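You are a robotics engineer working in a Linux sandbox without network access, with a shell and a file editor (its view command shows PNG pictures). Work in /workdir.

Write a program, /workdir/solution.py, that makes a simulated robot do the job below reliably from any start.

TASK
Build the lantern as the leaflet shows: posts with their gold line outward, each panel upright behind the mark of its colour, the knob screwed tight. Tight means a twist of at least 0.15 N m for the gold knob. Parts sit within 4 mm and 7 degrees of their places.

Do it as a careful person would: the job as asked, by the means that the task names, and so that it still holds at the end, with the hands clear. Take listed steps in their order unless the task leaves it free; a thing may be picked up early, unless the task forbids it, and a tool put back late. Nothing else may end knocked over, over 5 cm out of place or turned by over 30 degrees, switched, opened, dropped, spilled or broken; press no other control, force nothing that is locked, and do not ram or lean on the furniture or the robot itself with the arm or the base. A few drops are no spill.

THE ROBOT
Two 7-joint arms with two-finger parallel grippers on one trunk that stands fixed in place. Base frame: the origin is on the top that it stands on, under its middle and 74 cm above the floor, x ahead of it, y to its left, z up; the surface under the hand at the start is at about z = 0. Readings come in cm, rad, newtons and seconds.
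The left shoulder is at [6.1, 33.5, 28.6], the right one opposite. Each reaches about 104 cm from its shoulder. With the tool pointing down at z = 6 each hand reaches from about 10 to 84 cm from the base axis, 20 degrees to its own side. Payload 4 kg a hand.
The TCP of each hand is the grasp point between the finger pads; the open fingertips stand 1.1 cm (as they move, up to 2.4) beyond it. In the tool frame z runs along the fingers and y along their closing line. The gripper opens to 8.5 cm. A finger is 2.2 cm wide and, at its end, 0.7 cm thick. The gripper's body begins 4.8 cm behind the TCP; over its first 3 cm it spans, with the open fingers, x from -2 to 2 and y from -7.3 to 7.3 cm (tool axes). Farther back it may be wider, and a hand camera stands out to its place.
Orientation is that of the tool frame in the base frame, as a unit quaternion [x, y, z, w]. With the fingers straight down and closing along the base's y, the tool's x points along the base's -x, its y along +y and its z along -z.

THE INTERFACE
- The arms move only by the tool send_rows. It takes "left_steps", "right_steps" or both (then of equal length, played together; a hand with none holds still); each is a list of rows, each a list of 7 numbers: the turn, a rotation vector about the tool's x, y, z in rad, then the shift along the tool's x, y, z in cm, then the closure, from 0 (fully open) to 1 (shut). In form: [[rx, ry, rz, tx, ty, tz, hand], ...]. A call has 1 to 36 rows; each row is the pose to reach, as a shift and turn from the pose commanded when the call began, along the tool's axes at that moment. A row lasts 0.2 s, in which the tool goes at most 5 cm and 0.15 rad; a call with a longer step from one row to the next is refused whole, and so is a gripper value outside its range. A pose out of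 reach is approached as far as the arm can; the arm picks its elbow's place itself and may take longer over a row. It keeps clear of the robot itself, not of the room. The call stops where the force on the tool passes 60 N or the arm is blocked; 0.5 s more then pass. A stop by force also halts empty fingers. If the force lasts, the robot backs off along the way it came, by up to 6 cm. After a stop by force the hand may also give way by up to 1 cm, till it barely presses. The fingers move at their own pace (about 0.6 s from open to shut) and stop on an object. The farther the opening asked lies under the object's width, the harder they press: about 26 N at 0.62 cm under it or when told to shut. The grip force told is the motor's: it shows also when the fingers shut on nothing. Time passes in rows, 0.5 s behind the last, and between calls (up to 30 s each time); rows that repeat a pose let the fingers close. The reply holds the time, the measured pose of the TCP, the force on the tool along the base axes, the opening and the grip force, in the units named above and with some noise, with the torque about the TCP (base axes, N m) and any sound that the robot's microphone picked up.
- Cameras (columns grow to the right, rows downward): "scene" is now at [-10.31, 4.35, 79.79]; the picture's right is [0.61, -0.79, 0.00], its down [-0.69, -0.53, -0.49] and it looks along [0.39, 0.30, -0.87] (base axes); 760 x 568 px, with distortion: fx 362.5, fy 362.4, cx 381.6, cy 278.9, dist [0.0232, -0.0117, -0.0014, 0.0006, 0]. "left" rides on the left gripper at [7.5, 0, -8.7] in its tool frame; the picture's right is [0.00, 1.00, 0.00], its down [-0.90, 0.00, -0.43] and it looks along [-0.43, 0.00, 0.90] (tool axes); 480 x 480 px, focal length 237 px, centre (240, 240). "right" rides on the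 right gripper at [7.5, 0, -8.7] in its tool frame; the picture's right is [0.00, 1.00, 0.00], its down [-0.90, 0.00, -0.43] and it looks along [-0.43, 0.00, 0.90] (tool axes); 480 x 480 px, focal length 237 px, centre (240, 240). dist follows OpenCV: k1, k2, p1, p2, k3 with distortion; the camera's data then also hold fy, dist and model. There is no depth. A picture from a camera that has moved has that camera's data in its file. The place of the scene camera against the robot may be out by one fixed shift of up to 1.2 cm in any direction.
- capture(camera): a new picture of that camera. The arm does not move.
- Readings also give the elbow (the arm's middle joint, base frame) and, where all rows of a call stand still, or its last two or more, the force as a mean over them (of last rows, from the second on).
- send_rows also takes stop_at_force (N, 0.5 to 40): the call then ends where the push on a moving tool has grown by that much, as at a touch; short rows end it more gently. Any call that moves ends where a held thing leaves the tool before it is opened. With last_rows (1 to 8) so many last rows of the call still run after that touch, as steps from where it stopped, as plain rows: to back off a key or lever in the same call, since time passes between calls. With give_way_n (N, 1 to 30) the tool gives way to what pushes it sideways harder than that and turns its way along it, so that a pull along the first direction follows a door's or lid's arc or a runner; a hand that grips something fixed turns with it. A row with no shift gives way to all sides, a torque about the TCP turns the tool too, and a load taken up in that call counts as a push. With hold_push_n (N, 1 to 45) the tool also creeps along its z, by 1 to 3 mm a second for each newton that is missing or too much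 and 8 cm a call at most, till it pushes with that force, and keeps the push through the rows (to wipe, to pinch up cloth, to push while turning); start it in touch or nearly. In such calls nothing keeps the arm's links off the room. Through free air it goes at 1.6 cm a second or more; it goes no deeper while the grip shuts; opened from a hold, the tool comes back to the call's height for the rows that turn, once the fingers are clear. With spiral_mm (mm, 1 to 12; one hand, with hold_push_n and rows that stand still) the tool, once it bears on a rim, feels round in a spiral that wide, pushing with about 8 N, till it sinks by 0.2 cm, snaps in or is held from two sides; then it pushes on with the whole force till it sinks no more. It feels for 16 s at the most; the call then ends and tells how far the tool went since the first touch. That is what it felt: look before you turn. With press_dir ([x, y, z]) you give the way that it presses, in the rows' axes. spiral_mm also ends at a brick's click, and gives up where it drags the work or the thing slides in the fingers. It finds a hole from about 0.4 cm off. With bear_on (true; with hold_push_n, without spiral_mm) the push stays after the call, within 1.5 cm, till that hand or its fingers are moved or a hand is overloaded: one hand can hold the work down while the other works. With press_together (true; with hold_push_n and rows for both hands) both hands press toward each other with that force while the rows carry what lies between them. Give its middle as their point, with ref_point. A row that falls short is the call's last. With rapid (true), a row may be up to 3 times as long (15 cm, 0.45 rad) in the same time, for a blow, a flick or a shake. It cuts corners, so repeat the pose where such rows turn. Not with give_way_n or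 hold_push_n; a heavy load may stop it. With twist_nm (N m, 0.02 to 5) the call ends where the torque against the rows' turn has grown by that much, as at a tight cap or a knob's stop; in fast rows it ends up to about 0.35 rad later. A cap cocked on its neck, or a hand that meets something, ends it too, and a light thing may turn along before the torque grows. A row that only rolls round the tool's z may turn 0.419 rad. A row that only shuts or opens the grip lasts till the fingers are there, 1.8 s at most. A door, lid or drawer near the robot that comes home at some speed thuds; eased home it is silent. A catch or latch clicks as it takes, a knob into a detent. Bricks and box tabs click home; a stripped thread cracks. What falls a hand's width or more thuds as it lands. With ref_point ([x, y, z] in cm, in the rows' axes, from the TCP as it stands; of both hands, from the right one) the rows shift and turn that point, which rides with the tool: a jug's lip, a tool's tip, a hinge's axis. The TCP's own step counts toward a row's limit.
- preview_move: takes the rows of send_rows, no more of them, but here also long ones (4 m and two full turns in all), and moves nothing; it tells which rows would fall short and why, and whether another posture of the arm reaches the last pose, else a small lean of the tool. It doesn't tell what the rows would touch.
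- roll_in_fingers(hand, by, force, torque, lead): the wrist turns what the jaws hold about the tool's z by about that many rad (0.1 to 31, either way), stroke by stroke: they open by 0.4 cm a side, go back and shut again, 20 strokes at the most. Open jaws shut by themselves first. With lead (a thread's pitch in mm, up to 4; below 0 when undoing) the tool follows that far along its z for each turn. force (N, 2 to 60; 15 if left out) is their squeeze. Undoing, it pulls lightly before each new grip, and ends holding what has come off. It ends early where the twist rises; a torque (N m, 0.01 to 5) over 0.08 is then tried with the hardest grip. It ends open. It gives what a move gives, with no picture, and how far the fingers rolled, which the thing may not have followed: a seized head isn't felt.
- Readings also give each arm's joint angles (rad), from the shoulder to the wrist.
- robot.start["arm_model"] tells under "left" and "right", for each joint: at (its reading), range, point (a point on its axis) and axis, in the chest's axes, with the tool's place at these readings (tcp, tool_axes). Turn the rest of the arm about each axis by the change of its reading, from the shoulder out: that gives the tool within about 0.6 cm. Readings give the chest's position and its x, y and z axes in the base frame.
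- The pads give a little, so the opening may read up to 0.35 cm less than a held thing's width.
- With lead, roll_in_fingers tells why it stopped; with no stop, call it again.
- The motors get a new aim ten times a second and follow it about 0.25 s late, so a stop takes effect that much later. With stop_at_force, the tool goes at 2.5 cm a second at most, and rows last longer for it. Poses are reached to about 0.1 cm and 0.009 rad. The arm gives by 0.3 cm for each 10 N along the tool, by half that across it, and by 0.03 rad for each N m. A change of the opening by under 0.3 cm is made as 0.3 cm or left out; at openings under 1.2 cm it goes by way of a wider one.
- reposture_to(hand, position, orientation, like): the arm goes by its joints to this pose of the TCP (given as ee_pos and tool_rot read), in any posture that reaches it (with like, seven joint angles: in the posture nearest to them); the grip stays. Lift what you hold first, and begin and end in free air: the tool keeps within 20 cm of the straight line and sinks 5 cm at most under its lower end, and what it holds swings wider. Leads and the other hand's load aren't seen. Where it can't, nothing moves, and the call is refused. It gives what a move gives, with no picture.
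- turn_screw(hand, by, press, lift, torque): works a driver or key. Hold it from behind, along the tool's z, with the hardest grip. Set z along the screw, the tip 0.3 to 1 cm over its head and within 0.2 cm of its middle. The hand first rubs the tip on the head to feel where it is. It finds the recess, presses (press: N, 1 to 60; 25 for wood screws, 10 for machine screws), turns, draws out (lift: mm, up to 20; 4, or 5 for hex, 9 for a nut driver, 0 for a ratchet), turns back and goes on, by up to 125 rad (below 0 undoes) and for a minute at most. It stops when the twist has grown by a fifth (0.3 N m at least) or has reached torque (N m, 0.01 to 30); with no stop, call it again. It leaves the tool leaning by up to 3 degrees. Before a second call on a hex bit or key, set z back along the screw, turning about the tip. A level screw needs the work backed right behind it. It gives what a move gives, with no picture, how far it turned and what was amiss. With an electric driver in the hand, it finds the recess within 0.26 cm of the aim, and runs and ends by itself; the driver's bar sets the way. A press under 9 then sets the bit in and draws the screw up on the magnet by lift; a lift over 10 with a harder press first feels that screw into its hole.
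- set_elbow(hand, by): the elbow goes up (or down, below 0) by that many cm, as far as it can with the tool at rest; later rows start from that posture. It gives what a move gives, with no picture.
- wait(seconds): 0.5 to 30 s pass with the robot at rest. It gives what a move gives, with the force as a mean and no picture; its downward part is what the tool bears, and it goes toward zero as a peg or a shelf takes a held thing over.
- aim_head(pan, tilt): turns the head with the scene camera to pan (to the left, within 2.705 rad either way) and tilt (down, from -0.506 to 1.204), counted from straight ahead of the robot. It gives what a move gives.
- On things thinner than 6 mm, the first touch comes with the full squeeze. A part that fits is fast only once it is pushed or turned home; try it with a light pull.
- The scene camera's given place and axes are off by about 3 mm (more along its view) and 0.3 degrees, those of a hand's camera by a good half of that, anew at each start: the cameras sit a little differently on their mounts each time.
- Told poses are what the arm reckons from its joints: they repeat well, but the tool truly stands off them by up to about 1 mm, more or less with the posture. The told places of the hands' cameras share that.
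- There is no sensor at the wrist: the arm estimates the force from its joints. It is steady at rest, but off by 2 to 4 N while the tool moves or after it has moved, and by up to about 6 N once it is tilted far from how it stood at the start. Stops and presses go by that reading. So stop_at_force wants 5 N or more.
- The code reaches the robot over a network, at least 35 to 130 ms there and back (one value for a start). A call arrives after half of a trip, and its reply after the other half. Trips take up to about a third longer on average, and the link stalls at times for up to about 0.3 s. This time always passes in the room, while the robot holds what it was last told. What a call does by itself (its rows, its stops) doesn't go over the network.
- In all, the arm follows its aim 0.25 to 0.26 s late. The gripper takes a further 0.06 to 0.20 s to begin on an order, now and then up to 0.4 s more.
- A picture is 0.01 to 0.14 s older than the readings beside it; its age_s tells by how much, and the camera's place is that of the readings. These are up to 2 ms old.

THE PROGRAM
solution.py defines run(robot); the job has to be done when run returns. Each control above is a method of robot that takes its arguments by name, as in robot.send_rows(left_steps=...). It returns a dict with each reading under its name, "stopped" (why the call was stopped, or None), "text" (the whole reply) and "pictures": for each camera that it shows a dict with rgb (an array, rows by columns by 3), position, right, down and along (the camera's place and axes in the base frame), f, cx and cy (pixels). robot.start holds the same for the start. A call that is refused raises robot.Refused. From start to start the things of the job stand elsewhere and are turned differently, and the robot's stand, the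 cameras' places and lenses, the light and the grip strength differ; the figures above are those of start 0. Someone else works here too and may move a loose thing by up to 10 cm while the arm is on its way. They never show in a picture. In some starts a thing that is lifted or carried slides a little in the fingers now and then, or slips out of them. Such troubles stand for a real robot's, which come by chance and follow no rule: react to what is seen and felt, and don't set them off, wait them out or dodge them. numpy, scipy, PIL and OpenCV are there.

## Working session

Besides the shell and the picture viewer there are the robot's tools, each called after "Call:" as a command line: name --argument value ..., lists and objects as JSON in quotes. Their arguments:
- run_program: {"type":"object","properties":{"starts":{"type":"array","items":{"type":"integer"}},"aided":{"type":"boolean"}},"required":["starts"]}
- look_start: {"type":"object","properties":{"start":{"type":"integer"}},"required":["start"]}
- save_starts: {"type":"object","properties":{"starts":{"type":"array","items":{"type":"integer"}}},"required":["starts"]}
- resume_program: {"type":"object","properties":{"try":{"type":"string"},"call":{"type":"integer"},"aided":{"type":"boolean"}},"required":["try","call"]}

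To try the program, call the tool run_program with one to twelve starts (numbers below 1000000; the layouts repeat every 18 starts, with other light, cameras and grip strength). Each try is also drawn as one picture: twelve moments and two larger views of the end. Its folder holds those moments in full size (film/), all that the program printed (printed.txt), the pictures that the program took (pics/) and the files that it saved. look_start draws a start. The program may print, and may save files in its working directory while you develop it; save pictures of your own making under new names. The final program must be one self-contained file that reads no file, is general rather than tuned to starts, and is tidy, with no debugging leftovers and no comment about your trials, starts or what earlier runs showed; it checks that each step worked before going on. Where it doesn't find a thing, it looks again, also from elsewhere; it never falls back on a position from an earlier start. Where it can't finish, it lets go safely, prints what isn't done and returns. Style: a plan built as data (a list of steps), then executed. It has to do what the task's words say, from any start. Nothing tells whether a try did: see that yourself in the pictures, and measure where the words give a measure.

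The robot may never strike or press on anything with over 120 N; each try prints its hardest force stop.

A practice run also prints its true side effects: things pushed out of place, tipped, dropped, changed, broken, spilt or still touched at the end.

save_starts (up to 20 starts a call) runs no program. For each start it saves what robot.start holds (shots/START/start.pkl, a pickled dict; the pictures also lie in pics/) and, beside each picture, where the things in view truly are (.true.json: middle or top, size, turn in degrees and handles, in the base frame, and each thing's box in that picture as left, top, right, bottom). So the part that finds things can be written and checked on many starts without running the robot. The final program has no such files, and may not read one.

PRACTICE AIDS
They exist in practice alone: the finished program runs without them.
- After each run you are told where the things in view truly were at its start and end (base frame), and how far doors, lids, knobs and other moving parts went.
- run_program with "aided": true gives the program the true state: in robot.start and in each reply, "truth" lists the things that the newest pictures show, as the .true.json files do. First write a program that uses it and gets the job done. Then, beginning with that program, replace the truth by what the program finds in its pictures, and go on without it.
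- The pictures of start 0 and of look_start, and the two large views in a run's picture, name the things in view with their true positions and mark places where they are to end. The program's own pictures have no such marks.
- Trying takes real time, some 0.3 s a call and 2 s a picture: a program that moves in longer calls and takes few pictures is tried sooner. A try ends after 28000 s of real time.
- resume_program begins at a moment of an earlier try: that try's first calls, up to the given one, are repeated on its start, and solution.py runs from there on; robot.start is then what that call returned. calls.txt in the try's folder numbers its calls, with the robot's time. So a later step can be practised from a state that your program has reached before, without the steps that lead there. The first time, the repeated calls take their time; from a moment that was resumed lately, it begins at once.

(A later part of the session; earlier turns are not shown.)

```bash
cd /workdir; ls; ls dev | head -100; wc -l src/*.py dev/src/*.py 2>/dev/null; cat dev/build.sh
```

```text
dev
pics
runs
shots
solution.py
src
start0
a.png
b.png
bad_knob.pkl
bad_lamp.pkl
bad_panel.pkl
bad_post.pkl
base.py
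build.sh
cal0.pkl
cal12.pkl
crop.py
drops.py
e1.py
ed.py
env.py
exp_survey.py
fallen.pkl
keep.pkl
kin.py
knobsets.pkl
lamp133.pkl
lg.sh
loads.pkl
lows.py
m1.png
m2.png
mont.py
o.png
o073.png
o090.png
o1.txt
o2.txt
o355.png
p_knob.png
p_lamp.png
p_panel.png
p_post.png
patch.py
patch_drop.py
patch_drop2.py
patch_drop3.py
patch_knob.py
patch_plain.py
patch_push.py
patch_resume.py
posts.pkl
seated.pkl
shares.py
sim.py
sim2.py
sim3.py
sim4.py
sim5.py
sim6.py
src_ctx11
src_ctx4
src_ctx5
src_ctx6
src_ctx7
src_ctx8
src_ctx9
stops.py
sum.sh
t1.py
t10.py
t11.py
t12.py
t13.py
t14.py
t15.py
t16.py
t17.py
t18.py
t19.py
t2.py
t20.py
t21.py
t22.py
t23.py
t24.py
t25.py
t26.py
t27.py
t28.py
t29.py
t3.py
t30.py
t31.py
t32.py
t33.py
t34.py
t35.py
t36.py
t37.py
t38.py
t39.py
t4.py
t40.py
t41.py
t42.py
   204 src/a_geometry.py
   163 src/b_things.py
   158 src/c_arm.py
   322 src/d_vision.py
   249 src/e_plan.py
   338 src/f_room.py
   492 src/g_build.py
   100 src/z_dev.py
  2026 total
#!/bin/bash
cd /workdir/src
{ for f in a_geometry b_things c_arm d_vision e_plan f_room g_build; do cat $f.py; [ $f != g_build ] && printf '\n\n'; done
if [ "$1" != clean ]; then cat ../dev/patch.py z_dev.py; fi; } > /workdir/solution.py
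python -m py_compile /workdir/solution.py; rm -rf /workdir/__pycache__
```

```bash
cd /workdir/src; cat a_geometry.py b_things.py c_arm.py
```

```text
"""Builds the six-sided lantern with the left arm and its hand camera.

Lengths are in cm and angles in rad; poses are 4 x 4 matrices in the base frame.
Every thing is a set of convex pieces, which serve to find it in pictures and to
keep the arm clear of it.
"""
from collections import namedtuple
from contextlib import suppress
from copy import copy
from functools import lru_cache, partial
from itertools import combinations, product

import cv2
import numpy as np
from scipy.linalg import eigvalsh
from scipy.optimize import linear_sum_assignment
from scipy.sparse.csgraph import dijkstra
from scipy.spatial import ConvexHull, cKDTree
from scipy.spatial.transform import Rotation


class Trouble(Exception):
    """A step did not work out as planned."""


class NoWay(Trouble):
    """The arm can't get somewhere; nothing has moved."""


class Slipped(Trouble):
    """The held part has left the fingers."""


# ---------------------------------------------------------------- geometry

X, Y, Z = np.eye(3)
DEG = np.pi / 180
SIXTH = np.pi / 3
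inv, norm = np.linalg.inv, np.linalg.norm


def shift(x=0.0, y=0.0, z=0.0):
    pose = np.eye(4)
    pose[:3, 3] = x, y, z
    return pose


def spin(axis, angle=1.0):
    pose = np.eye(4)
    pose[:3, :3] = cv2.Rodrigues(np.asarray(axis, float) * angle)[0]
    return pose


def screw(six):
    """The pose for a shift and a rotation vector."""
    return shift(*six[:3]) @ spin(six[3:])


def unscrew(pose):
    return np.r_[pose[:3, 3], Rotation.from_matrix(pose[:3, :3]).as_rotvec()]


def moved(pose, points):
    return points @ pose[:3, :3].T + pose[:3, 3]


def thinned(points, pitch):
    return points[np.unique(np.round(points / pitch), axis=0, return_index=True)[1]]


def heading(pose):
    return np.arctan2(pose[1, 0], pose[0, 0])


def tilt(pose):
    return np.arccos(np.clip(pose[2, 2], -1, 1))


def turns(pose, count):
    return [pose @ spin(Z, k * 2 * np.pi / count) for k in range(count)]


def pointing_down(yaw, lean):
    """A tool that points down; a lean above 0 puts its camera on the under side."""
    return spin(Z, yaw) @ spin(Y, np.pi - lean)


class Piece:
    """A convex solid of one colour."""

    def __init__(self, points, colour=None, pose=np.eye(4)):
        points = moved(pose, np.array(points, float))
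        hull = ConvexHull(points)
        self.colour = colour
        self.corners = points[hull.vertices]
        self.triangles = points[hull.simplices]
        self.planes = hull.equations[np.unique(hull.equations.round(3) + 0.0, axis=0, return_index=True)[1]]

    def edges(self):
        """Each edge's two ends and the normals of its two faces."""
        on = abs(self.corners @ self.planes[:, :3].T + self.planes[:, 3]) < 2e-3
        for i, j in combinations(range(len(on)), 2):
            faces = self.planes[on[i] & on[j], :3]
            if len(faces) == 2:
                yield self.corners[i], self.corners[j], faces[0], faces[1]

    def skin(self, pitch):
        """Points all over the surface, about pitch apart."""
        points = []
        for a, b, c in self.triangles:
            n = int(np.ceil(max(norm(b - a), norm(c - a), norm(c - b)) / pitch))
            u, v = (np.array([(i, j) for i in range(n + 1) for j in range(n + 1 - i)]) / n).T
            points.append(a + u[:, None] * (b - a) + v[:, None] * (c - a))
        return thinned(np.concatenate([self.corners] + points), pitch / 1.3)


def box(xs, ys, zs, colour=None, pose=np.eye(4)):
    """A box; a single number for xs or ys is a width about the middle."""
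    xs, ys = ((-s / 2, s / 2) if np.isscalar(s) else s for s in (xs, ys))
    return Piece(list(product(xs, ys, zs)), colour, pose)


def lathe(sides, profile, colour=None, pose=np.eye(4)):
    """A many-sided solid from (radius, height) pairs, with a corner on the x axis."""
    angles = np.arange(sides) * 2 * np.pi / sides
    return Piece([(r * np.cos(a), r * np.sin(a), z) for r, z in profile for a in angles], colour, pose)


def rounded(sides, profile, colour):
    """A many-sided solid with a face across the x axis."""
    return lathe(sides, profile, colour, spin(Z, np.pi / sides))


def tube(a, b, radius):
    """Points on an upright or slanting column from a to b."""
    ring = [radius * np.array([np.cos(angle), np.sin(angle), 0]) for angle in np.arange(12) * np.pi / 6]
    return (np.linspace(a, b, int(norm(np.subtract(b, a)) / 2) + 2)[:, None] + ring).reshape(-1, 3)


class Solid:
    """Several convex pieces, for quick tests on many points."""

    def __init__(self, pieces):
        self.pieces = pieces
        self.planes = np.concatenate([p.planes for p in pieces])
        self.firsts = np.cumsum([0] + [len(p.planes) for p in pieces[:-1]])
        self.corners = np.concatenate([p.corners for p in pieces])
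        self.first_corners = np.cumsum([0] + [len(p.corners) for p in pieces[:-1]])
        self.low, self.high = self.corners.min(0), self.corners.max(0)
        self.middle = (self.low + self.high) / 2
        self.radius = norm(self.corners - self.middle, axis=1).max()

    def distances(self, points):
        """From each point to each piece."""
        return np.maximum.reduceat(points @ self.planes[:, :3].T + self.planes[:, 3], self.firsts, axis=1)

    def hides(self, points, eye, slack=0.03):
        """Which points lie behind the solid as seen from the eye."""
        rays = points - eye
        height = self.planes[:, :3] @ eye + self.planes[:, 3] + slack
        rate = rays @ self.planes[:, :3].T
        cross = -height / np.where(abs(rate) < 1e-9, 1e-9, rate)
        enter = np.maximum.reduceat(np.where(rate <= -1e-9, cross, 0), self.firsts, axis=1)
        leave = np.minimum.reduceat(np.where(rate > -1e-9, cross, 1), self.firsts, axis=1)
        return (np.maximum(enter, 0) < np.minimum(leave, 1)).any(1)


# ---------------------------------------------------------------- the hand

OPEN = 8.5


def linkage(width):
    """The angle of the finger links and the place (y, z) of a fingertip's pivot."""
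    angle = np.arccos((width / 2 - 0.57) / np.hypot(3.7, 4.4)) - np.arctan2(4.4, 3.7)
    return angle, np.array([width / 2 + 0.75, -7.75 + 3.7 * np.sin(angle) + 4.4 * np.cos(angle)])


def fingertip(width):
    """How far the fingertips stand beyond the TCP."""
    return linkage(width)[1][1] + 4.45


@lru_cache(None)
def hand(width):
    """The gripper, its camera and the wrist in the tool frame."""
    angle, pivot = linkage(width)
    driver, spring = np.array([3.06, -8.35]), np.array([1.32, -7.75])
    knuckle = driver + 3.17 * np.array([np.cos(angle - 0.12), np.sin(angle - 0.12)])
    coupler = pivot + (1.8, -0.65)
    ring = np.array([(np.cos(a), np.sin(a)) for a in np.arange(8) * np.pi / 4])
    pad = [(width / 2 + y, pivot[1] + z) for y, z in ((0, 0.6), (0, 4.45), (0.7, 4.45), (1.35, 1.4))]
    outlines = [(1.1, pad),
                (1.35, [*(pivot + 0.6 * ring), *(coupler + 0.6 * ring), pad[3]]),
                (1.95, [*(pivot + 0.55 * ring), *(spring + 0.55 * ring)]),
                (1.4, [*(driver + 0.8 * ring), *(knuckle + 0.8 * ring), *(coupler + 0.6 * ring)])]
    fingers = [Piece([(x, side * y, z) for y, z in outline for x in (-half, half)])
               for half, outline in outlines for side in (-1, 1)]
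    return Solid(fingers + [box(4.0, 4.6, (-8, -4.8)),
                            lathe(12, [(2.2, -6.5), (3.9, -9.5), (3.9, -14.2)]),
                            box((-5.7, 0), 5.0, (-13, -8)),
                            box((0, 10.0), 4.8, (-12.5, -8)),
                            box((0, 8.5), 10.0, (-19.5, -14.5)),
                            lathe(10, [(5.0, -14.2), (5.0, -32)])])
# ---------------------------------------------------------------- the things

FOOT_TOP, ROD_TOP, RING = 2.0, 19.7, 7.2
TENON, SHOULDER, POST_LENGTH = 1.4, 12.35, 13.6
PANEL_HEIGHT, FRAME, PLATE, ROOF_TOP = 10.8, 0.43, 0.8, 4.6
CROWN_SEAT, ROOF_SEAT = FOOT_TOP - TENON + SHOULDER, 14.5
KNOB_SEAT = ROOF_SEAT + ROOF_TOP
CORNERS = [spin(Z, k * SIXTH) @ shift(RING) for k in range(6)]
SIDES = [spin(Z, (k + 0.5) * SIXTH) for k in range(6)]
POST_RACK, PANEL_RACK = (9.6, 16.0, 2.2), (17.0, 11.6, 2.2)
POST_SLOTS = [shift(x, y, 0.8) for x, y in product((-2.5, 2.5), (-5.5, 0, 5.5))]
PANEL_SLOTS = [shift(x, y, 0.6) for x, y in product((-4.2, 4.2), (-4.0, 0, 4.0))]
# Spots (x, z) on a panel's face that are redder (1) or less red (-1) than its ground: blossoms or a coin.
PANEL_PRINTS = {"cream": (1, [(-0.8, 8.95), (-1.65, 5.1), (1.35, 6.6), (1.45, 3.2)]),
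                "red": (-1, [(-1.1, 6.9), (1.1, 6.9), (-0.8, 7.7), (0.8, 7.7)])}


def post_pieces():
    body = (TENON, SHOULDER)
    core = [(0.61, 0), (0.234, 0.655), (-0.684, 0.125), (-0.684, -0.125), (0.234, -0.655)]
    pieces = [Piece([(x, y, z) for x, y in core for z in body], "red"),
              box(1.08, 1.08, (0, TENON), "tan"),
              rounded(4, [(0.495, SHOULDER), (0.495, POST_LENGTH - 0.4), (0.18, POST_LENGTH)], "tan")]
    for side, rail in product((-1, 1), ((0.28, 0.53), (-0.53, -0.28))):
        pieces.append(box((0.3, 0.96), rail, body, "red", spin(Z, side * 2 * SIXTH)))
    return pieces


def either_way_up(length, count):
    return turns(np.eye(4), count) + turns(shift(z=length) @ spin(X, np.pi), count)


class Shape:
    """What all things of one kind share: their solid, edges and points to look at.

    rests are the tilts in degrees at which it is searched for on the table; likenesses
    are the turns after which it looks much the same from afar. contrasts tell whether its
    surroundings and its prints are brighter (1) or darker (-1) than it, where that is known.
    """

    def __init__(self, pieces, prints=(), repeat=2 * np.pi, pitch=1.0, rests=(0,), likenesses=(np.eye(4),), contrasts=(0, 0)):
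        self.solid, self.repeat, self.likenesses = Solid(pieces), repeat, likenesses
        self.hull = Piece(self.solid.corners)
        self.skin = thinned(np.concatenate([piece.skin(max(pitch, 0.9)) for piece in pieces]), 0.5)
        self.bulk = self.skin.mean(0) * Z
        self.rests = [self.laid_flat(spin(Y, rest * DEG) @ shift(*-self.bulk)) for rest in rests]
        lines = [(a, b, first, second, (first + second) * contrasts[0]) for piece in pieces for a, b, first, second in piece.edges()]
        for piece in prints:
            face = pieces[0].planes[(pieces[0].planes @ np.r_[piece.corners.mean(0), 1]).argmax(), :3]
            lines += [(a, b, face, -face, (face - first - second) * contrasts[1]) for a, b, first, second in piece.edges()
                      if max(first @ face, second @ face) > 0.99]
        edges = np.array([(a + (b - a) * part, (b - a) / norm(b - a), *rest) for a, b, *rest in lines
                          for part in np.linspace(0, 1, 2 * int(norm(b - a) / pitch * 2 + 1) + 1)[1::2]])
        point, _, first, second, _ = edges.transpose(1, 0, 2)
        bare = [self.solid.distances(point + 0.02 * way).min(1) > 0
                for way in (first + second, 2 * first - second, 2 * second - first)]
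        self.edges = edges[np.all(bare, axis=0) | ((first * second).sum(1) < -0.99)]
        probes = []
        for piece in [*pieces, *prints]:
            for point in piece.skin(pitch):
                normal = piece.planes[piece.planes @ np.r_[point, 1] > -1e-3, :3].mean(0)
                inward = (piece.corners.mean(0) - point) * (0.12 if piece in pieces else 0.4)
                probes.append((point + inward, normal, piece.colour))
        self.probes, self.normals, self.colours = map(np.array, zip(*probes))

    def laid_flat(self, pose, on_side=False):
        """The nearest pose in which it rests on the table, on any face of its hull or on one along its axis."""
        faces = self.hull.planes[abs(self.hull.planes[:, 2]) < (0.01 if on_side else 2)]
        face = faces[(faces[:, :3] @ pose[2, :3]).argmin()]
        normal, middle = pose[:3, :3] @ face[:3], moved(pose, self.solid.middle)
        axis = np.cross(Z, normal)
        pose = shift(*middle) @ spin(axis / max(norm(axis), 1e-9), np.arccos(min(-normal[2], 1))) @ shift(*-middle) @ pose
        return shift(z=-face[3] - pose[2, 3]) @ pose


def rack_shape(size, opening, slots):
    return Shape([box(*size[:2], (0, size[2]), "tan")],
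                 [box(*opening, (size[2] - 0.02, size[2]), "tan", shift(*slot[:2, 3])) for slot in slots], np.pi, contrasts=(0, -1))


SHAPES = {
    "foot": Shape([lathe(6, [(9.2, 0), (9.2, FOOT_TOP)], "brown"), lathe(8, [(0.3, FOOT_TOP), (0.3, ROD_TOP)], "any")],
                  [box(1.2, 1.2, (FOOT_TOP - 0.02, FOOT_TOP), "any", corner) for corner in CORNERS]
                  + [box((6.8, 7.68), 3.68, (FOOT_TOP - 0.02, FOOT_TOP), "mark", side) for side in SIDES], SIXTH),
    "crown": Shape([lathe(6, [(9.0, 0), (9.0, PLATE)], "brown"), lathe(6, [(2.0, PLATE), (2.0, 2.55), (1.72, 2.8)], "brown")],
                   [box(0.86, 0.86, (PLATE - 0.02, PLATE), "brown", corner) for corner in CORNERS], SIXTH),
    "roof": Shape([lathe(6, [(10.0, 0), (10.0, 0.8), (2.4, 3.2)], "red"), rounded(20, [(1.46, 3.2), (1.46, ROOF_TOP)], "red")],
                  repeat=SIXTH),
    "lamp": Shape([rounded(24, [(2.02, 0), (2.02, 2.8)], "white"), rounded(24, [(1.62, 2.8), (1.45, 4.2), (0.87, 4.8)], "gold")],
                  repeat=0, pitch=0.7),
    "knob": Shape([rounded(20, [(1.28, 0), (1.37, 0.12), (1.37, 1.35), (0.6, 1.8)], "gold"),
                   rounded(20, [(0.6, 1.8), (0.88, 2.28), (0.85, 2.72), (0.15, 3.3)], "gold")],
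                  repeat=0, pitch=0.6, rests=(0, 90, 111)),
    "post": Shape(post_pieces(), pitch=0.6, rests=(), likenesses=either_way_up(POST_LENGTH, 12)),
    "panel": Shape([box(6.2, 0.4, (0, PANEL_HEIGHT), "any")],
                   [box(6.2 - 2 * FRAME, (0.18, 0.2), (FRAME, PANEL_HEIGHT - FRAME), "any", side) for side in turns(np.eye(4), 2)],
                   np.pi, 0.8, rests=(), likenesses=either_way_up(PANEL_HEIGHT, 2), contrasts=(1, 1)),
    "post rack": rack_shape(POST_RACK, (1.2, 1.2), POST_SLOTS),
    "panel rack": rack_shape(PANEL_RACK, (6.45, 0.55), PANEL_SLOTS),
    "column": Shape([lathe(12, [(5.2, 0), (5.2, 32.6)], "any")], pitch=2.5),
    "mast": Shape([box((-11, 9), 8, (0, 15), "any"), Piece(tube((0, 0, 13), (-4, 0, 28), 5.5), "any"),
                   Piece(tube((-4, 0, 28), (-16, 0, 75), 4.5), "any")], pitch=2.5),
    "carton": Shape([box(22.0, 15.0, (0, 12.0), "tan")], repeat=np.pi, pitch=2.5),
    "leaflet": Shape([Piece([(x, y, z) for x, z in ((7, 0), (-7, 0), (-7, 26.6)) for y in (-21, 21)], "white")], pitch=2.5),
}


class Thing:
    """One thing in the room; it moves with its holder, if it has one.

    haunts are the places where it may be when it is missed, each as a holder or None and a pose relative to that.
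    """

    def __init__(self, kind, pose, holder=None):
        self.kind, self.shape, self.pose = kind, SHAPES[kind], pose
        self.holder, self.load, self.colour, self.haunts = None, [], None, []
        self.put_on(holder)

    def put_on(self, holder):
        if self.holder:
            self.holder.load.remove(self)
        if holder:
            holder.load.append(self)
        self.holder = holder

    @property
    def group(self):
        return [self, *self.load]

    @property
    def place(self):
        return self.pose[:3, 3]

    @property
    def middle(self):
        return moved(self.pose, self.shape.solid.middle)

    def move_to(self, pose):
        change = pose @ inv(self.pose)
        for thing in self.group:
            thing.pose = change @ thing.pose

    def is_near(self, pose):
        """Whether it fills much the same room as it would in another pose."""
        corners = self.shape.solid.corners
        return cKDTree(moved(pose, corners)).query(moved(self.pose, corners))[0].max() < 0.45

    def gaps(self, things, pose):
        """How far each point on it would be from some other things in another pose, up to 1 cm; below 0 inside one."""
        skin, solid = moved(pose, self.shape.skin), self.shape.solid
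        near = [thing for thing in things
                if thing is not self and norm(thing.middle - moved(pose, solid.middle)) < thing.shape.solid.radius + solid.radius]
        return np.min([np.ones(len(skin))] + [t.shape.solid.distances(moved(inv(t.pose), skin)).min(1) for t in near], axis=0)

    def is_buried(self, things):
        """Whether it is believed to be where one of some other things is."""
        return ((self.gaps(things, self.pose) < -0.25).mean() > 0.3
                or any(thing is not self and thing.kind == self.kind and thing.is_near(self.pose) for thing in things))

    def settle(self):
        """Takes it to rest flat on the table if it nearly does."""
        if self.is_near(flat := self.shape.laid_flat(self.pose)):
            self.move_to(flat)
# ---------------------------------------------------------------- the arm

class Chain:
    """Forward and inverse kinematics of one arm."""

    def __init__(self, start, side):
        model = start["arm_model"][side]
        axes, origin = np.array(start["chest axes"], float).T, np.array(start["chest position"], float)
        self.at = np.array(model["at"])
        self.low, self.high = np.array(model["range"]).T
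        self.points = np.array(model["point"]) @ axes.T + origin
        self.axes = np.array(model["axis"]) @ axes.T
        self.axes /= norm(self.axes, axis=1)[:, None]
        self.tcp = axes @ model["tcp"] + origin
        self.tool = Rotation.from_matrix(axes @ np.array(model["tool_axes"]).T).as_matrix()
        self.base = self.points[0, :2]
        self.shoulder = np.r_[self.base, self.points[1, 2]]
        upright, points, _ = self.forward(np.zeros(7))
        self.links = np.diff([*points[1::2, 2], upright[2, 3]])

    def forward(self, angles):
        """The tool's pose, and a point on each joint's axis and its direction."""
        turn, offset = np.eye(3), np.zeros(3)
        points, axes = np.empty((7, 3)), np.empty((7, 3))
        for i in range(7):
            points[i], axes[i] = turn @ self.points[i] + offset, turn @ self.axes[i]
            turn = turn @ cv2.Rodrigues(self.axes[i] * (angles[i] - self.at[i]))[0]
            offset = points[i] - turn @ self.points[i]
        pose = shift(*(turn @ self.tcp + offset))
        pose[:3, :3] = turn @ self.tool
        return pose, points, axes

    def postures(self, pose, swivel):
        """Joint angles for a pose with the third joint at swivel, the links' small side offsets left out."""
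        wrist = pose[:3, 3] - self.links[2] * pose[:3, 2] - self.shoulder
        upper, lower = self.links[:2]
        bend = np.arccos(np.clip((wrist @ wrist - upper ** 2 - lower ** 2) / (2 * upper * lower), -1, 1))
        ahead, aside = lower * np.sin(bend) * np.cos(swivel), lower * np.sin(bend) * np.sin(swivel)
        out = wrist[0] ** 2 + wrist[1] ** 2 - aside ** 2
        if out < 25 or not 0.3 < bend < self.high[3]:
            return []
        swing = np.arctan2(aside, out ** 0.5) - np.arctan2(wrist[1], wrist[0])
        pitch = np.arctan2(out ** 0.5, wrist[2]) - np.arctan2(ahead, upper + lower * np.cos(bend))
        rest = (spin(Z, -swing) @ spin(Y, pitch) @ spin(Z, swivel) @ spin(Y, bend)).T[:3, :3] @ pose[:3, :3]
        both = [np.array([swing, pitch, swivel, bend, np.arctan2(flip * rest[1, 2], flip * rest[0, 2]),
                          flip * np.arccos(np.clip(rest[2, 2], -1, 1)), np.arctan2(-flip * rest[2, 1], flip * rest[2, 0])])
                for flip in (1, -1)]
        return [angles for angles in both if (abs(angles) < self.high - 0.09).all() and abs(swing) < 2.4]

    def reach(self, pose, near):
        """The posture for a pose that follows on from a near one, or None."""
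        return next((angles for angles in self.postures(pose, near[2]) if abs(angles - near).max() < 1.3), None)

    def exact(self, pose, angles):
        """Corrects a posture for the links' side offsets."""
        for _ in range(3):
            now, points, axes = self.forward(angles)
            error = np.r_[(pose - now)[:3, 3] / 30, unscrew(pose @ inv(now))[3:]]
            jacobian = np.c_[np.cross(axes, now[:3, 3] - points) / 30, axes].T
            angles = angles + jacobian.T @ np.linalg.solve(jacobian @ jacobian.T + 1e-3 * np.eye(6), error)
        return angles


class Arm:
    """Moves one arm and keeps track of what it was last told and what it read."""

    def __init__(self, robot, side):
        self.robot, self.side = robot, side
        self.chain = Chain(robot.start, side)
        self.reply = robot.start
        self.aim = self.pose
        self.closure = 1 - self.opening / OPEN
        self.held = 0

    def reading(self, name):
        return np.array(self.reply[f"{self.side}_{name}"], float)

    @property
    def pose(self):
        pose = shift(*self.reading("ee_pos"))
        pose[:3, :3] = Rotation.from_quat(self.reading("tool_rot")).as_matrix()
        return pose

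    @property
    def angles(self):
        return self.reading("joint angles")

    @property
    def width(self):
        return float(self.reading("gripper_width"))

    @property
    def opening(self):
        """The width to the nearest mm, for the hand's shape."""
        return round(min(self.width, OPEN), 1)

    def call(self, control, aim, **arguments):
        """Runs one control; tells whether it was stopped."""
        try:
            self.reply = getattr(self.robot, control)(**arguments)
        except self.robot.Refused as refusal:
            raise NoWay(f"the robot refused a move ({refusal})")
        stopped = self.reply["stopped"]
        self.aim = self.pose if stopped or aim is None else aim
        if "left the tool" in (stopped or "") or self.width < self.held / 2:
            self.held = 0
            raise Slipped("the part slipped out of the fingers")
        return bool(stopped)

    def rows(self, poses, **options):
        rows = [[*map(float, np.roll(unscrew(inv(self.aim) @ pose), 3)), self.closure] for pose in poses]
        return self.call("send_rows", None if "hold_push_n" in options else poses[-1], **{f"{self.side}_steps": rows}, **options)

    def line(self, goal, step=2.5, **options):
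        """Goes straight to a pose and rests there; tells whether it was stopped on the way."""
        start, way = self.aim, unscrew(inv(self.aim) @ goal)
        count = int(max(1, np.ceil(norm(way[:3]) / step), np.ceil(norm(way[3:]) / 0.12)))
        poses = [start @ screw(way * k / count) for k in range(1, count + 1)] + [goal]
        return any(self.rows(poses[i:i + 36], **options) for i in range(0, len(poses), 36))

    def is_at(self, goal):
        miss = unscrew(inv(goal) @ self.pose)
        return norm(miss[:3]) < 0.35 and norm(miss[3:]) < 0.04

    def go(self, goal, step=2.5, **options):
        """A straight move that has to arrive."""
        for _ in range(2):
            if self.line(goal, step, **options):
                raise Trouble("the hand met something on its way")
            if self.is_at(goal):
                return
            self.aim = self.pose
        raise Trouble("the arm fell short of its aim")

    def go_to(self, place):
        if norm(way := place - self.aim[:3, 3]) > 0.01:
            self.go(shift(*way) @ self.aim, step=2)

    def grip(self, width):
        self.closure, self.held = float(1 - width / OPEN), 0
        self.rows([self.aim] * 4)

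    def swing(self, angles, pose=None, halvings=2):
        """Goes by the joints to a posture; in shorter stages if the robot refuses."""
        pose = self.chain.forward(angles)[0] if pose is None else pose
        try:
            stopped = self.call("reposture_to", pose, hand=self.side, position=pose[:3, 3].tolist(),
                                orientation=Rotation.from_matrix(pose[:3, :3]).as_quat().tolist(), like=angles.tolist())
        except NoWay:
            if not halvings:
                raise
            self.swing((self.angles + angles) / 2, None, halvings - 1)
            return self.swing(angles, pose, halvings - 1)
        if stopped:
            raise Trouble("the arm met something on its way")
        if not self.is_at(pose):
            self.aim = self.pose
            raise Trouble("the arm fell short of its aim")
```

```bash
cd /workdir/src; cat d_vision.py
```

```text
# ---------------------------------------------------------------- pictures

COLOURS = ["table", "any", "red", "brown", "tan", "white", "gold", "cream", "mark"]


def ramp(value, low, high):
    return np.clip((value - low) / (high - low), 0, 1)


def colour_maps(rgb, free):
    """How much each pixel speaks for (+) or against (-) each colour, judged against the blue table."""
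    logs = np.log(rgb + 4)
    blue = free & (logs[..., 2] - logs[..., 0] > 0.2) & (logs[..., 2] - logs[..., 1] > 0.07) & (rgb[..., 2] > 45)
    if blue.sum() > 3000:
        logs = logs - np.median(logs[blue], axis=0) + np.log([104, 128, 154])
    warm, cool, light = logs[..., 0] - logs[..., 1], logs[..., 2] - logs[..., 1], logs[..., 1] - np.log(128)
    table = ramp(cool - warm, 0.14, 0.26) * ramp(cool, 0.03, 0.1)
    red = ramp(warm, 0.4, 0.65) * ramp(light + warm, -0.55, -0.3)
    brown = ramp(warm, -0.02, 0.08) * ramp(light + warm, 0.2, -0.1) * ramp(cool, -0.4, -0.25) * (1 - red)
    yellow = ramp(warm, 0.0, 0.08) * ramp(warm, 0.65, 0.45)
    tan = yellow * ramp(cool, -0.1, -0.2) * ramp(cool, -0.85, -0.65) * ramp(light, -0.9, -0.5)
    gold = yellow * ramp(cool, -0.35, -0.6)
    white = ramp(abs(warm), 0.18, 0.1) * ramp(abs(cool + 0.05), 0.25, 0.15) * ramp(light, -0.1, 0.15)
    cream = ramp(abs(warm - 0.22), 0.28, 0.2) * ramp(abs(cool + 0.12), 0.17, 0.1) * ramp(light, -0.9, -0.3)
    glare = ramp(rgb.min(2), 215, 240)
    mark = np.maximum(red, ramp(light, 0.1, 0.3) * (1 - table))
    against = [1 - table, red, brown, tan, white, gold, np.max([cream, white, glare], axis=0), mark]
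    return np.stack([1.3 * table - 0.3] + [colour - table for colour in against], -1).astype(np.float32)


@lru_cache(None)
def hand_mask(width, eye, focal, size):
    """Which pixels of the hand camera the hand itself leaves free."""
    eye = np.reshape(eye, (4, 4))
    u, v = np.meshgrid(*[(np.arange(0, size, 4) + 2 - size / 2) / focal] * 2)
    far = moved(eye, 40 * np.c_[u.ravel(), v.ravel(), np.ones(u.size)])
    hidden = Solid(hand(width).pieces[:-3]).hides(far, eye[:3, 3], slack=-0.15).reshape(u.shape)
    return cv2.resize(hidden.astype(np.float32), (size, size)) == 0


class Picture:
    """A picture of the hand camera; mount is the shared correction to the camera's told pose."""

    def __init__(self, data, tool, width, mount):
        self.told = shift(*data["position"])
        self.told[:3, :3] = Rotation.from_matrix(np.array([data["right"], data["down"], data["along"]]).T).as_matrix()
        self.mount, self.focal = mount, data["f"]
        self.centre = np.array([data["cx"], data["cy"]]) - 0.5
        self.size = len(data["rgb"])
        self.rgb = cv2.GaussianBlur(np.asarray(data["rgb"], np.float32), (0, 0), 0.7)
        self.eye = inv(tool) @ self.told
        self.free = hand_mask(width, tuple(self.eye.round(2).ravel()), self.focal, self.size)
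        self.maps = colour_maps(self.rgb, self.free)

    def imagined(self, tool):
        """The same camera with the tool elsewhere, to tell what would be in view."""
        other = copy(self)
        other.told = tool @ self.eye
        return other

    @property
    def pose(self):
        return self.told @ screw(self.mount)

    def pixels(self, points):
        local = moved(inv(self.pose), points)
        return local[..., :2] / np.maximum(local[..., 2:], 0.01) * self.focal + self.centre

    def cells(self, points, free):
        """The nearest row and column for each point, and whether the picture shows that place."""
        u, v = np.moveaxis(np.clip(self.pixels(points) + 0.5, 0, self.size - 1).astype(int), -1, 0)
        return v, u, (np.minimum(u, v) > 2) & (np.maximum(u, v) < self.size - 3) & free[v, u]

    def sample(self, pixels):
        flat = pixels.reshape(len(pixels), -1, 2).astype(np.float32)
        return cv2.remap(self.rgb, flat, None, cv2.INTER_LINEAR, borderMode=cv2.BORDER_REPLICATE).reshape(*pixels.shape[:-1], 3)

    def shows(self, points, things):
        """Which points are in view and hidden by none of the things."""
        shown = self.cells(points, self.free)[2]
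        for thing in things:
            back, solid = inv(thing.pose), thing.shape.solid
            local, eye = moved(back, points), moved(back, self.pose[:3, 3])
            rays = local - eye
            near = shown & (norm(np.cross(rays, solid.middle - eye), axis=1) < solid.radius * norm(rays, axis=1))
            if near.any():
                shown[near] = ~solid.hides(local[near], eye)
        return shown

    def without(self, things, margin=0, above=0):
        """The free pixels that show none of the things, their pieces that end below some height left out."""
        free = self.free.astype(np.uint8)
        for thing in things:
            for piece in thing.shape.solid.pieces:
                points = moved(thing.pose, piece.corners)
                points = points[moved(inv(self.pose), points)[:, 2] > 1]
                if len(points) > 2 and points[:, 2].max() > above:
                    cv2.fillConvexPoly(free, cv2.convexHull(self.pixels(points).round().astype(np.int32)), 0)
        return cv2.erode(free, np.ones((2 * margin + 1,) * 2)) > 0

    def explained(self, things):
        """How well each pixel has the colour of a thing that is known to be there."""
        return np.max([self.maps[..., colour_codes(thing)[0]].clip(0) * ~self.without([thing]) for thing in things], axis=0)


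# ---------------------------------------------------------------- finding things by colour

def colour_codes(thing):
    return np.array([COLOURS.index(thing.colour or colour) for colour in thing.shape.colours])


def probes_of(thing, rest, members):
    """Points to look at on a thing in a resting pose, and on the table round it, with their colours."""
    parts = [(rest @ inv(thing.pose) @ member.pose, member.shape) for member in members]
    points = np.concatenate([moved(pose, shape.probes) for pose, shape in parts])
    normals = np.concatenate([shape.normals @ pose[:3, :3].T for pose, shape in parts])
    colours = np.concatenate([colour_codes(member) for member in members])
    outline = moved(rest, thing.shape.solid.corners)[:, :2]
    outline = outline[ConvexHull(outline).vertices]
    for a, b in zip(outline, np.roll(outline, -1, 0)):
        out = np.r_[b[1] - a[1], a[0] - b[0], 0] / norm(b - a)
        rim = np.c_[np.linspace(a, b, int(norm(b - a)) + 3)[1:-1], np.zeros(int(norm(b - a)) + 1)] + 0.7 * out
        points, normals = np.r_[points, rim], np.r_[normals, [out + 0.3 * Z] * len(rim)]
        colours = np.r_[colours, [0] * len(rim)]
    keep = normals[:, 2] > -0.5
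    for pose, shape in parts[1:]:
        keep &= (colours == 0) | ~shape.solid.hides(moved(inv(pose), points + 0.6 * normals), moved(inv(pose), 200 * Z))
    keep = np.flatnonzero(keep)
    keep = np.random.default_rng(0).permutation(keep)
    rank = np.array([(colours[keep[:i]] == colours[k]).sum() for i, k in enumerate(keep)])
    keep = keep[np.argsort(rank, kind="stable")][:min(200, (rank < 80).sum())]
    return points[keep], normals[keep], colours[keep]


def colour_score(places, probes, pictures, masks):
    """How well the colours agree, up to 1, for each (x, y, yaw); a colour that is all but missing weighs heavily."""
    points, normals, colours = probes
    cos, sin = np.cos(places[:, 2:]), np.sin(places[:, 2:])

    def turned(v):
        return np.stack([cos * v[:, 0] - sin * v[:, 1], sin * v[:, 0] + cos * v[:, 1], 0 * cos + v[:, 2]], -1)

    points, normals = turned(points) + places[:, None] * (1, 1, 0), turned(normals)
    total, count = 0, 0
    for picture, mask in zip(pictures, masks):
        v, u, seen = picture.cells(points, mask)
        seen &= np.einsum("ijk,ijk->ij", normals, picture.pose[:3, 3] - points) > 0
        total, count = total + picture.maps[v, u, colours] * seen, count + seen
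    kinds = np.unique(colours)[:, None] == colours
    each = (total @ kinds.T) / (count @ kinds.T + 0.15 * kinds.sum(1))
    return each.mean(1) + 2 * np.minimum(each[:, 1:].min(1) - 0.3, 0) / len(kinds)


def agreement(things, pictures, around):
    """How well the colours agree with some things where they are believed to be."""
    scores = []
    for thing, picture in product(things, pictures):
        points, normals = moved(thing.pose, thing.shape.probes), thing.shape.normals @ thing.pose[:3, :3].T
        shown = ((picture.pose[:3, 3] - points) * normals).sum(1) > 0
        shown[shown] = picture.shows((points + 0.5 * normals)[shown], around)
        v, u, _ = picture.cells(points[shown], picture.free)
        scores += list(picture.maps[v, u, colour_codes(thing)[shown]])
    return np.mean(scores or [0])


def leaders(places, scores, each, count):
    """The best places, but only a few from each part of the table."""
    places = places[np.argsort(-scores)][:20 * count]
    cells = np.unique(places[:, :2] // 5, axis=0, return_inverse=True)[1].ravel()
    order = np.argsort(cells, kind="stable")
    rank = np.arange(len(order)) - np.searchsorted(cells[order], cells[order])
    return places[np.sort(order[rank < each])][:count]


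def search(thing, pictures, known, middle, radius):
    """Likely places for a thing within a radius by its colours: (score, pose) pairs, the best first."""
    masks = [picture.without(known) for picture in pictures]
    taken = cKDTree(np.concatenate([[(1e3, 1e3)]] + [moved(t.pose, t.shape.skin)[:, :2] for t in known]))
    pitch = np.clip(thing.shape.solid.radius / 6, 0.7, 2.5)
    axis = np.arange(-radius, radius + pitch, pitch)
    grid = np.array([xy for xy in product(axis, axis) if np.hypot(*xy) <= radius]) + middle[:2]
    spots = [picture.cells(np.c_[grid, np.full(len(grid), 1.0)], mask) for picture, mask in zip(pictures, masks)]
    filled = sum(picture.maps[v, u, 1] * seen for picture, (v, u, seen) in zip(pictures, spots)) > 0
    grid = grid[filled & (taken.query(grid)[0] > 1.0)]
    rng, found = np.random.default_rng(0), []
    for rest in thing.shape.rests if len(grid) else ():
        probes = probes_of(thing, rest, thing.group)
        repeat = thing.shape.repeat if tilt(rest) < 0.1 else 2 * np.pi
        yaws = np.arange(0, repeat + 1e-6, 0.2 if pitch > 1 else 0.5) + heading(thing.pose) - repeat / 2
        places = np.array([(*xy, yaw) for xy in grid for yaw in yaws
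                           if thing.kind != "leaflet" or xy @ (np.cos(yaw), np.sin(yaw)) < 0])
        for count, each, keep in ((15, 40, 4000), (60, 8, 400), (None, 2, 24)):
            few = [array[:count] for array in probes]
            scores = np.concatenate([colour_score(chunk, few, pictures, masks)
                                     for chunk in np.array_split(places, len(places) // 10000 + 1)])
            places = leaders(places, scores, each, keep)
        for spread in (0.6, 0.5, 0.4, 0.25, 0.15, 0.1):
            trials = places + rng.normal(size=(16, *places.shape)) * spread * (pitch, pitch, 0.25 * (repeat > 0))
            trials[0] = places
            scores = colour_score(trials.reshape(-1, 3), probes, pictures, masks).reshape(16, -1)
            places = trials[scores.argmax(0), np.arange(len(places))]
        found += [(score, shift(*place[:2]) @ spin(Z, place[2]) @ rest) for score, place in zip(scores.max(0), places)]
    return sorted(found, key=lambda pair: -pair[0])


def search_fallen(thing, pictures, known, middle, radius):
    """Likely poses for a thing that may lie or lean any way within a radius: (score, pose) pairs, the best first."""
    rng, solid = np.random.default_rng(0), thing.shape.solid
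    few = rng.permutation(len(thing.shape.probes))[:120]
    probes, colours = thing.shape.probes[few] - solid.middle, colour_codes(thing)[few]
    main = np.bincount(colours).argmax()
    masks = [(picture.without(known, margin=2, above=3), picture.explained(known) + 0.25) for picture in pictures]

    def evidence(points, codes, normals=None):
        total, count = 0, 0
        for picture, (mask, doubt) in zip(pictures, masks):
            v, u, seen = picture.cells(points, mask)
            sight = points - picture.pose[:3, 3]
            facing = 1 if normals is None else abs(np.einsum("ijk,ijk->ij", normals, sight)) / norm(sight, axis=2)
            total, count = total + (picture.maps[v, u, codes] - doubt[v, u]) * seen * facing, count + seen
        return total / (count + 3) - (points[..., 2] < -0.2)

    def scores(places, count):
        axes = Rotation.from_rotvec(places[:, 3:]).as_matrix().transpose(0, 2, 1)
        return evidence(probes[:count] @ axes + places[:, None, :3], colours[:count], thing.shape.normals[few[:count]] @ axes).mean(1)

    axis = np.arange(-radius, radius, 0.9)
    grid = np.stack(np.meshgrid(axis + middle[0], axis + middle[1], np.arange(0.5, 16, 0.9)), -1).reshape(-1, 3)
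    places = np.repeat(leaders(grid, evidence(grid, main), 100, 500), 120, axis=0)
    places = np.c_[places, Rotation.random(len(places), random_state=0).as_rotvec()]
    for count, keep, spread in ((12, 600, 1.2), (25, 400, 1.0), (40, 200, 0.8), (40, 100, 0.6), (60, 60, 0.5),
                                (60, 40, 0.4), (120, 30, 0.3), (120, 30, 0.2), (120, 30, 0.1)):
        places = leaders(places, scores(places, count), keep // 3, keep)
        for _ in range(2):
            trials = places + rng.normal(size=(12, *places.shape)) * spread * np.repeat((1, 1.5 / solid.radius), 3)
            trials[0] = places
            places = trials[scores(trials.reshape(-1, 6), count).reshape(12, -1).argmax(0), np.arange(len(places))]
    found = [(score, screw(place) @ shift(*-solid.middle)) for score, place in zip(scores(places, None), places)]
    return sorted(found, key=lambda pair: -pair[0])


# ---------------------------------------------------------------- fitting things by their edges

def visible_edges(picture, things, around):
    """Points on the outlines and creases that a picture should show, with the edges' directions and bright sides."""
    edges = np.concatenate([thing.shape.edges @ thing.pose[:3, :3].T + np.outer([1, 0, 0, 0, 0], thing.place)
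                            for thing in things])
    point, along, first, second, bright = edges.transpose(1, 0, 2)
    sight = picture.pose[:3, 3] - point
    sight /= norm(sight, axis=1)[:, None]
    facing = np.sort([(first * sight).sum(1), (second * sight).sum(1)], axis=0)
    keep = (facing[1] > 0) & ((facing[0] < 0) | (facing[0] > 0.15) & ((first * second).sum(1) < 0.6) & ~bright.any(1))
    keep &= abs((along * sight).sum(1)) < 0.97
    keep[keep] = picture.shows(point[keep], around)
    return point[keep], along[keep], bright[keep]


def find_edges(picture, things, around, reach):
    """Looks across each visible edge for the step in colour: points, pixel normals, pixels, found."""
    point, along, bright = visible_edges(picture, things, around)
    if not len(point):
        return point, np.zeros((0, 2)), np.zeros((0, 2)), np.zeros(0, bool)
    pixel = picture.pixels(point)
    tangent = picture.pixels(point + 0.01 * along) - pixel
    tangent /= norm(tangent, axis=1)[:, None]
    normal = tangent[:, ::-1] * (-1, 1)
    across = np.arange(-reach - 2, reach + 2.1, 0.25)
    spots = pixel[:, None, None] + normal[:, None, None] * across[:, None, None] + tangent[:, None, None] * [[-1], [0], [1]]
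    profile = picture.sample(spots).mean(2)
    rise, across = profile[:, 4:] - profile[:, :-4], across[2:-2]
    lighter = ((picture.pixels(point + 0.01 * bright) - pixel) * normal).sum(1)
    slope = norm(rise, axis=-1) * (rise.sum(2) * lighter[:, None] >= 0)
    peaks = (slope >= np.roll(slope, 1, 1)) & (slope >= np.roll(slope, -1, 1)) & (abs(across) <= reach)
    best = (np.sqrt(slope) * peaks * np.exp(-(across / reach) ** 2)).argmax(1)
    height = (slope * peaks)[np.arange(len(best)), best]
    weight = np.clip(slope - 0.7 * height[:, None], 0, None) * (abs(across - across[best, None]) < 1.3) + 1e-9
    offset = (weight * across).sum(1) / weight.sum(1)
    return point, normal, pixel + normal * offset[:, None], height > 3


def fit(thing, pictures, around, play, frame=None, mount_play=(0,) * 6, reaches=(5, 3, 2, 1.5, 1.5), members=None):
    """Moves a thing until its edges lie on those in the pictures; gives the share that do, across its worst direction.

    play is how far it is likely to be off along and about the axes of frame, by default its own pose.
    With mount_play the camera's mount is corrected along with it.
    """
    frame, play = thing.pose if frame is None else frame, np.r_[play, mount_play]
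    axes, start, change = frame[:3, :3], inv(frame) @ thing.pose, np.zeros(12)
    for reach in reaches:
        rows, misses = [np.zeros((0, 12))], []
        pivot = frame[:3, 3] + axes @ (change * play)[:3]
        for picture in pictures:
            point, normal, pixel, found = find_edges(picture, members or thing.group, around, reach)
            local = moved(inv(picture.pose), point)
            slope = np.c_[normal, -(normal * local[:, :2]).sum(1) / local[:, 2]] * picture.focal / local[:, 2:]
            push = slope @ picture.pose[:3, :3].T
            rows.append(np.c_[push @ axes, np.cross(point - pivot, push) @ axes, -slope, -np.cross(local, slope)])
            misses += list(np.where(found, ((pixel - picture.pixels(point)) * normal).sum(1), 1e3))
        rows, misses, step = np.concatenate(rows), np.array(misses), np.zeros(12)
        ways, rows = (rows[:, :3] / norm(rows[:, :3], axis=1)[:, None])[:, play[:3] > 0], rows * play
        if (misses < 1e3).sum() < 8:
            return 0.0
        for scale in np.geomspace(reach, max(0.35, reach / 5), 6):
            weight = 1 / (1 + ((misses - rows @ step) / scale) ** 2) ** 2
            step = np.linalg.solve((rows.T * weight) @ rows + np.eye(12), (rows.T * weight) @ misses - change)
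        change += step
        thing.move_to(frame @ screw((change * play)[:6]) @ start)
        pictures[0].mount += (step * play)[6:]
    met, doubt = ways[abs(misses - rows @ step) < 0.8], 4 * np.eye(ways.shape[1])
    worst = eigvalsh(met.T @ met + doubt, ways.T @ ways + doubt)[0]
    return 0.0 if thing.is_buried(around) else min(len(met) / (len(ways) + 8), worst + 0.15)


def best_fit(thing, starts, merit, favour=0.025):
    """Fits a thing from several poses and leaves it at the best result; the first start is favoured."""
    results = []
    for start in starts:
        thing.move_to(start)
        results.append((merit() + favour * (not results), thing.pose))
    best, pose = max(results, key=lambda result: result[0], default=(0, thing.pose))
    thing.move_to(pose)
    return best
```

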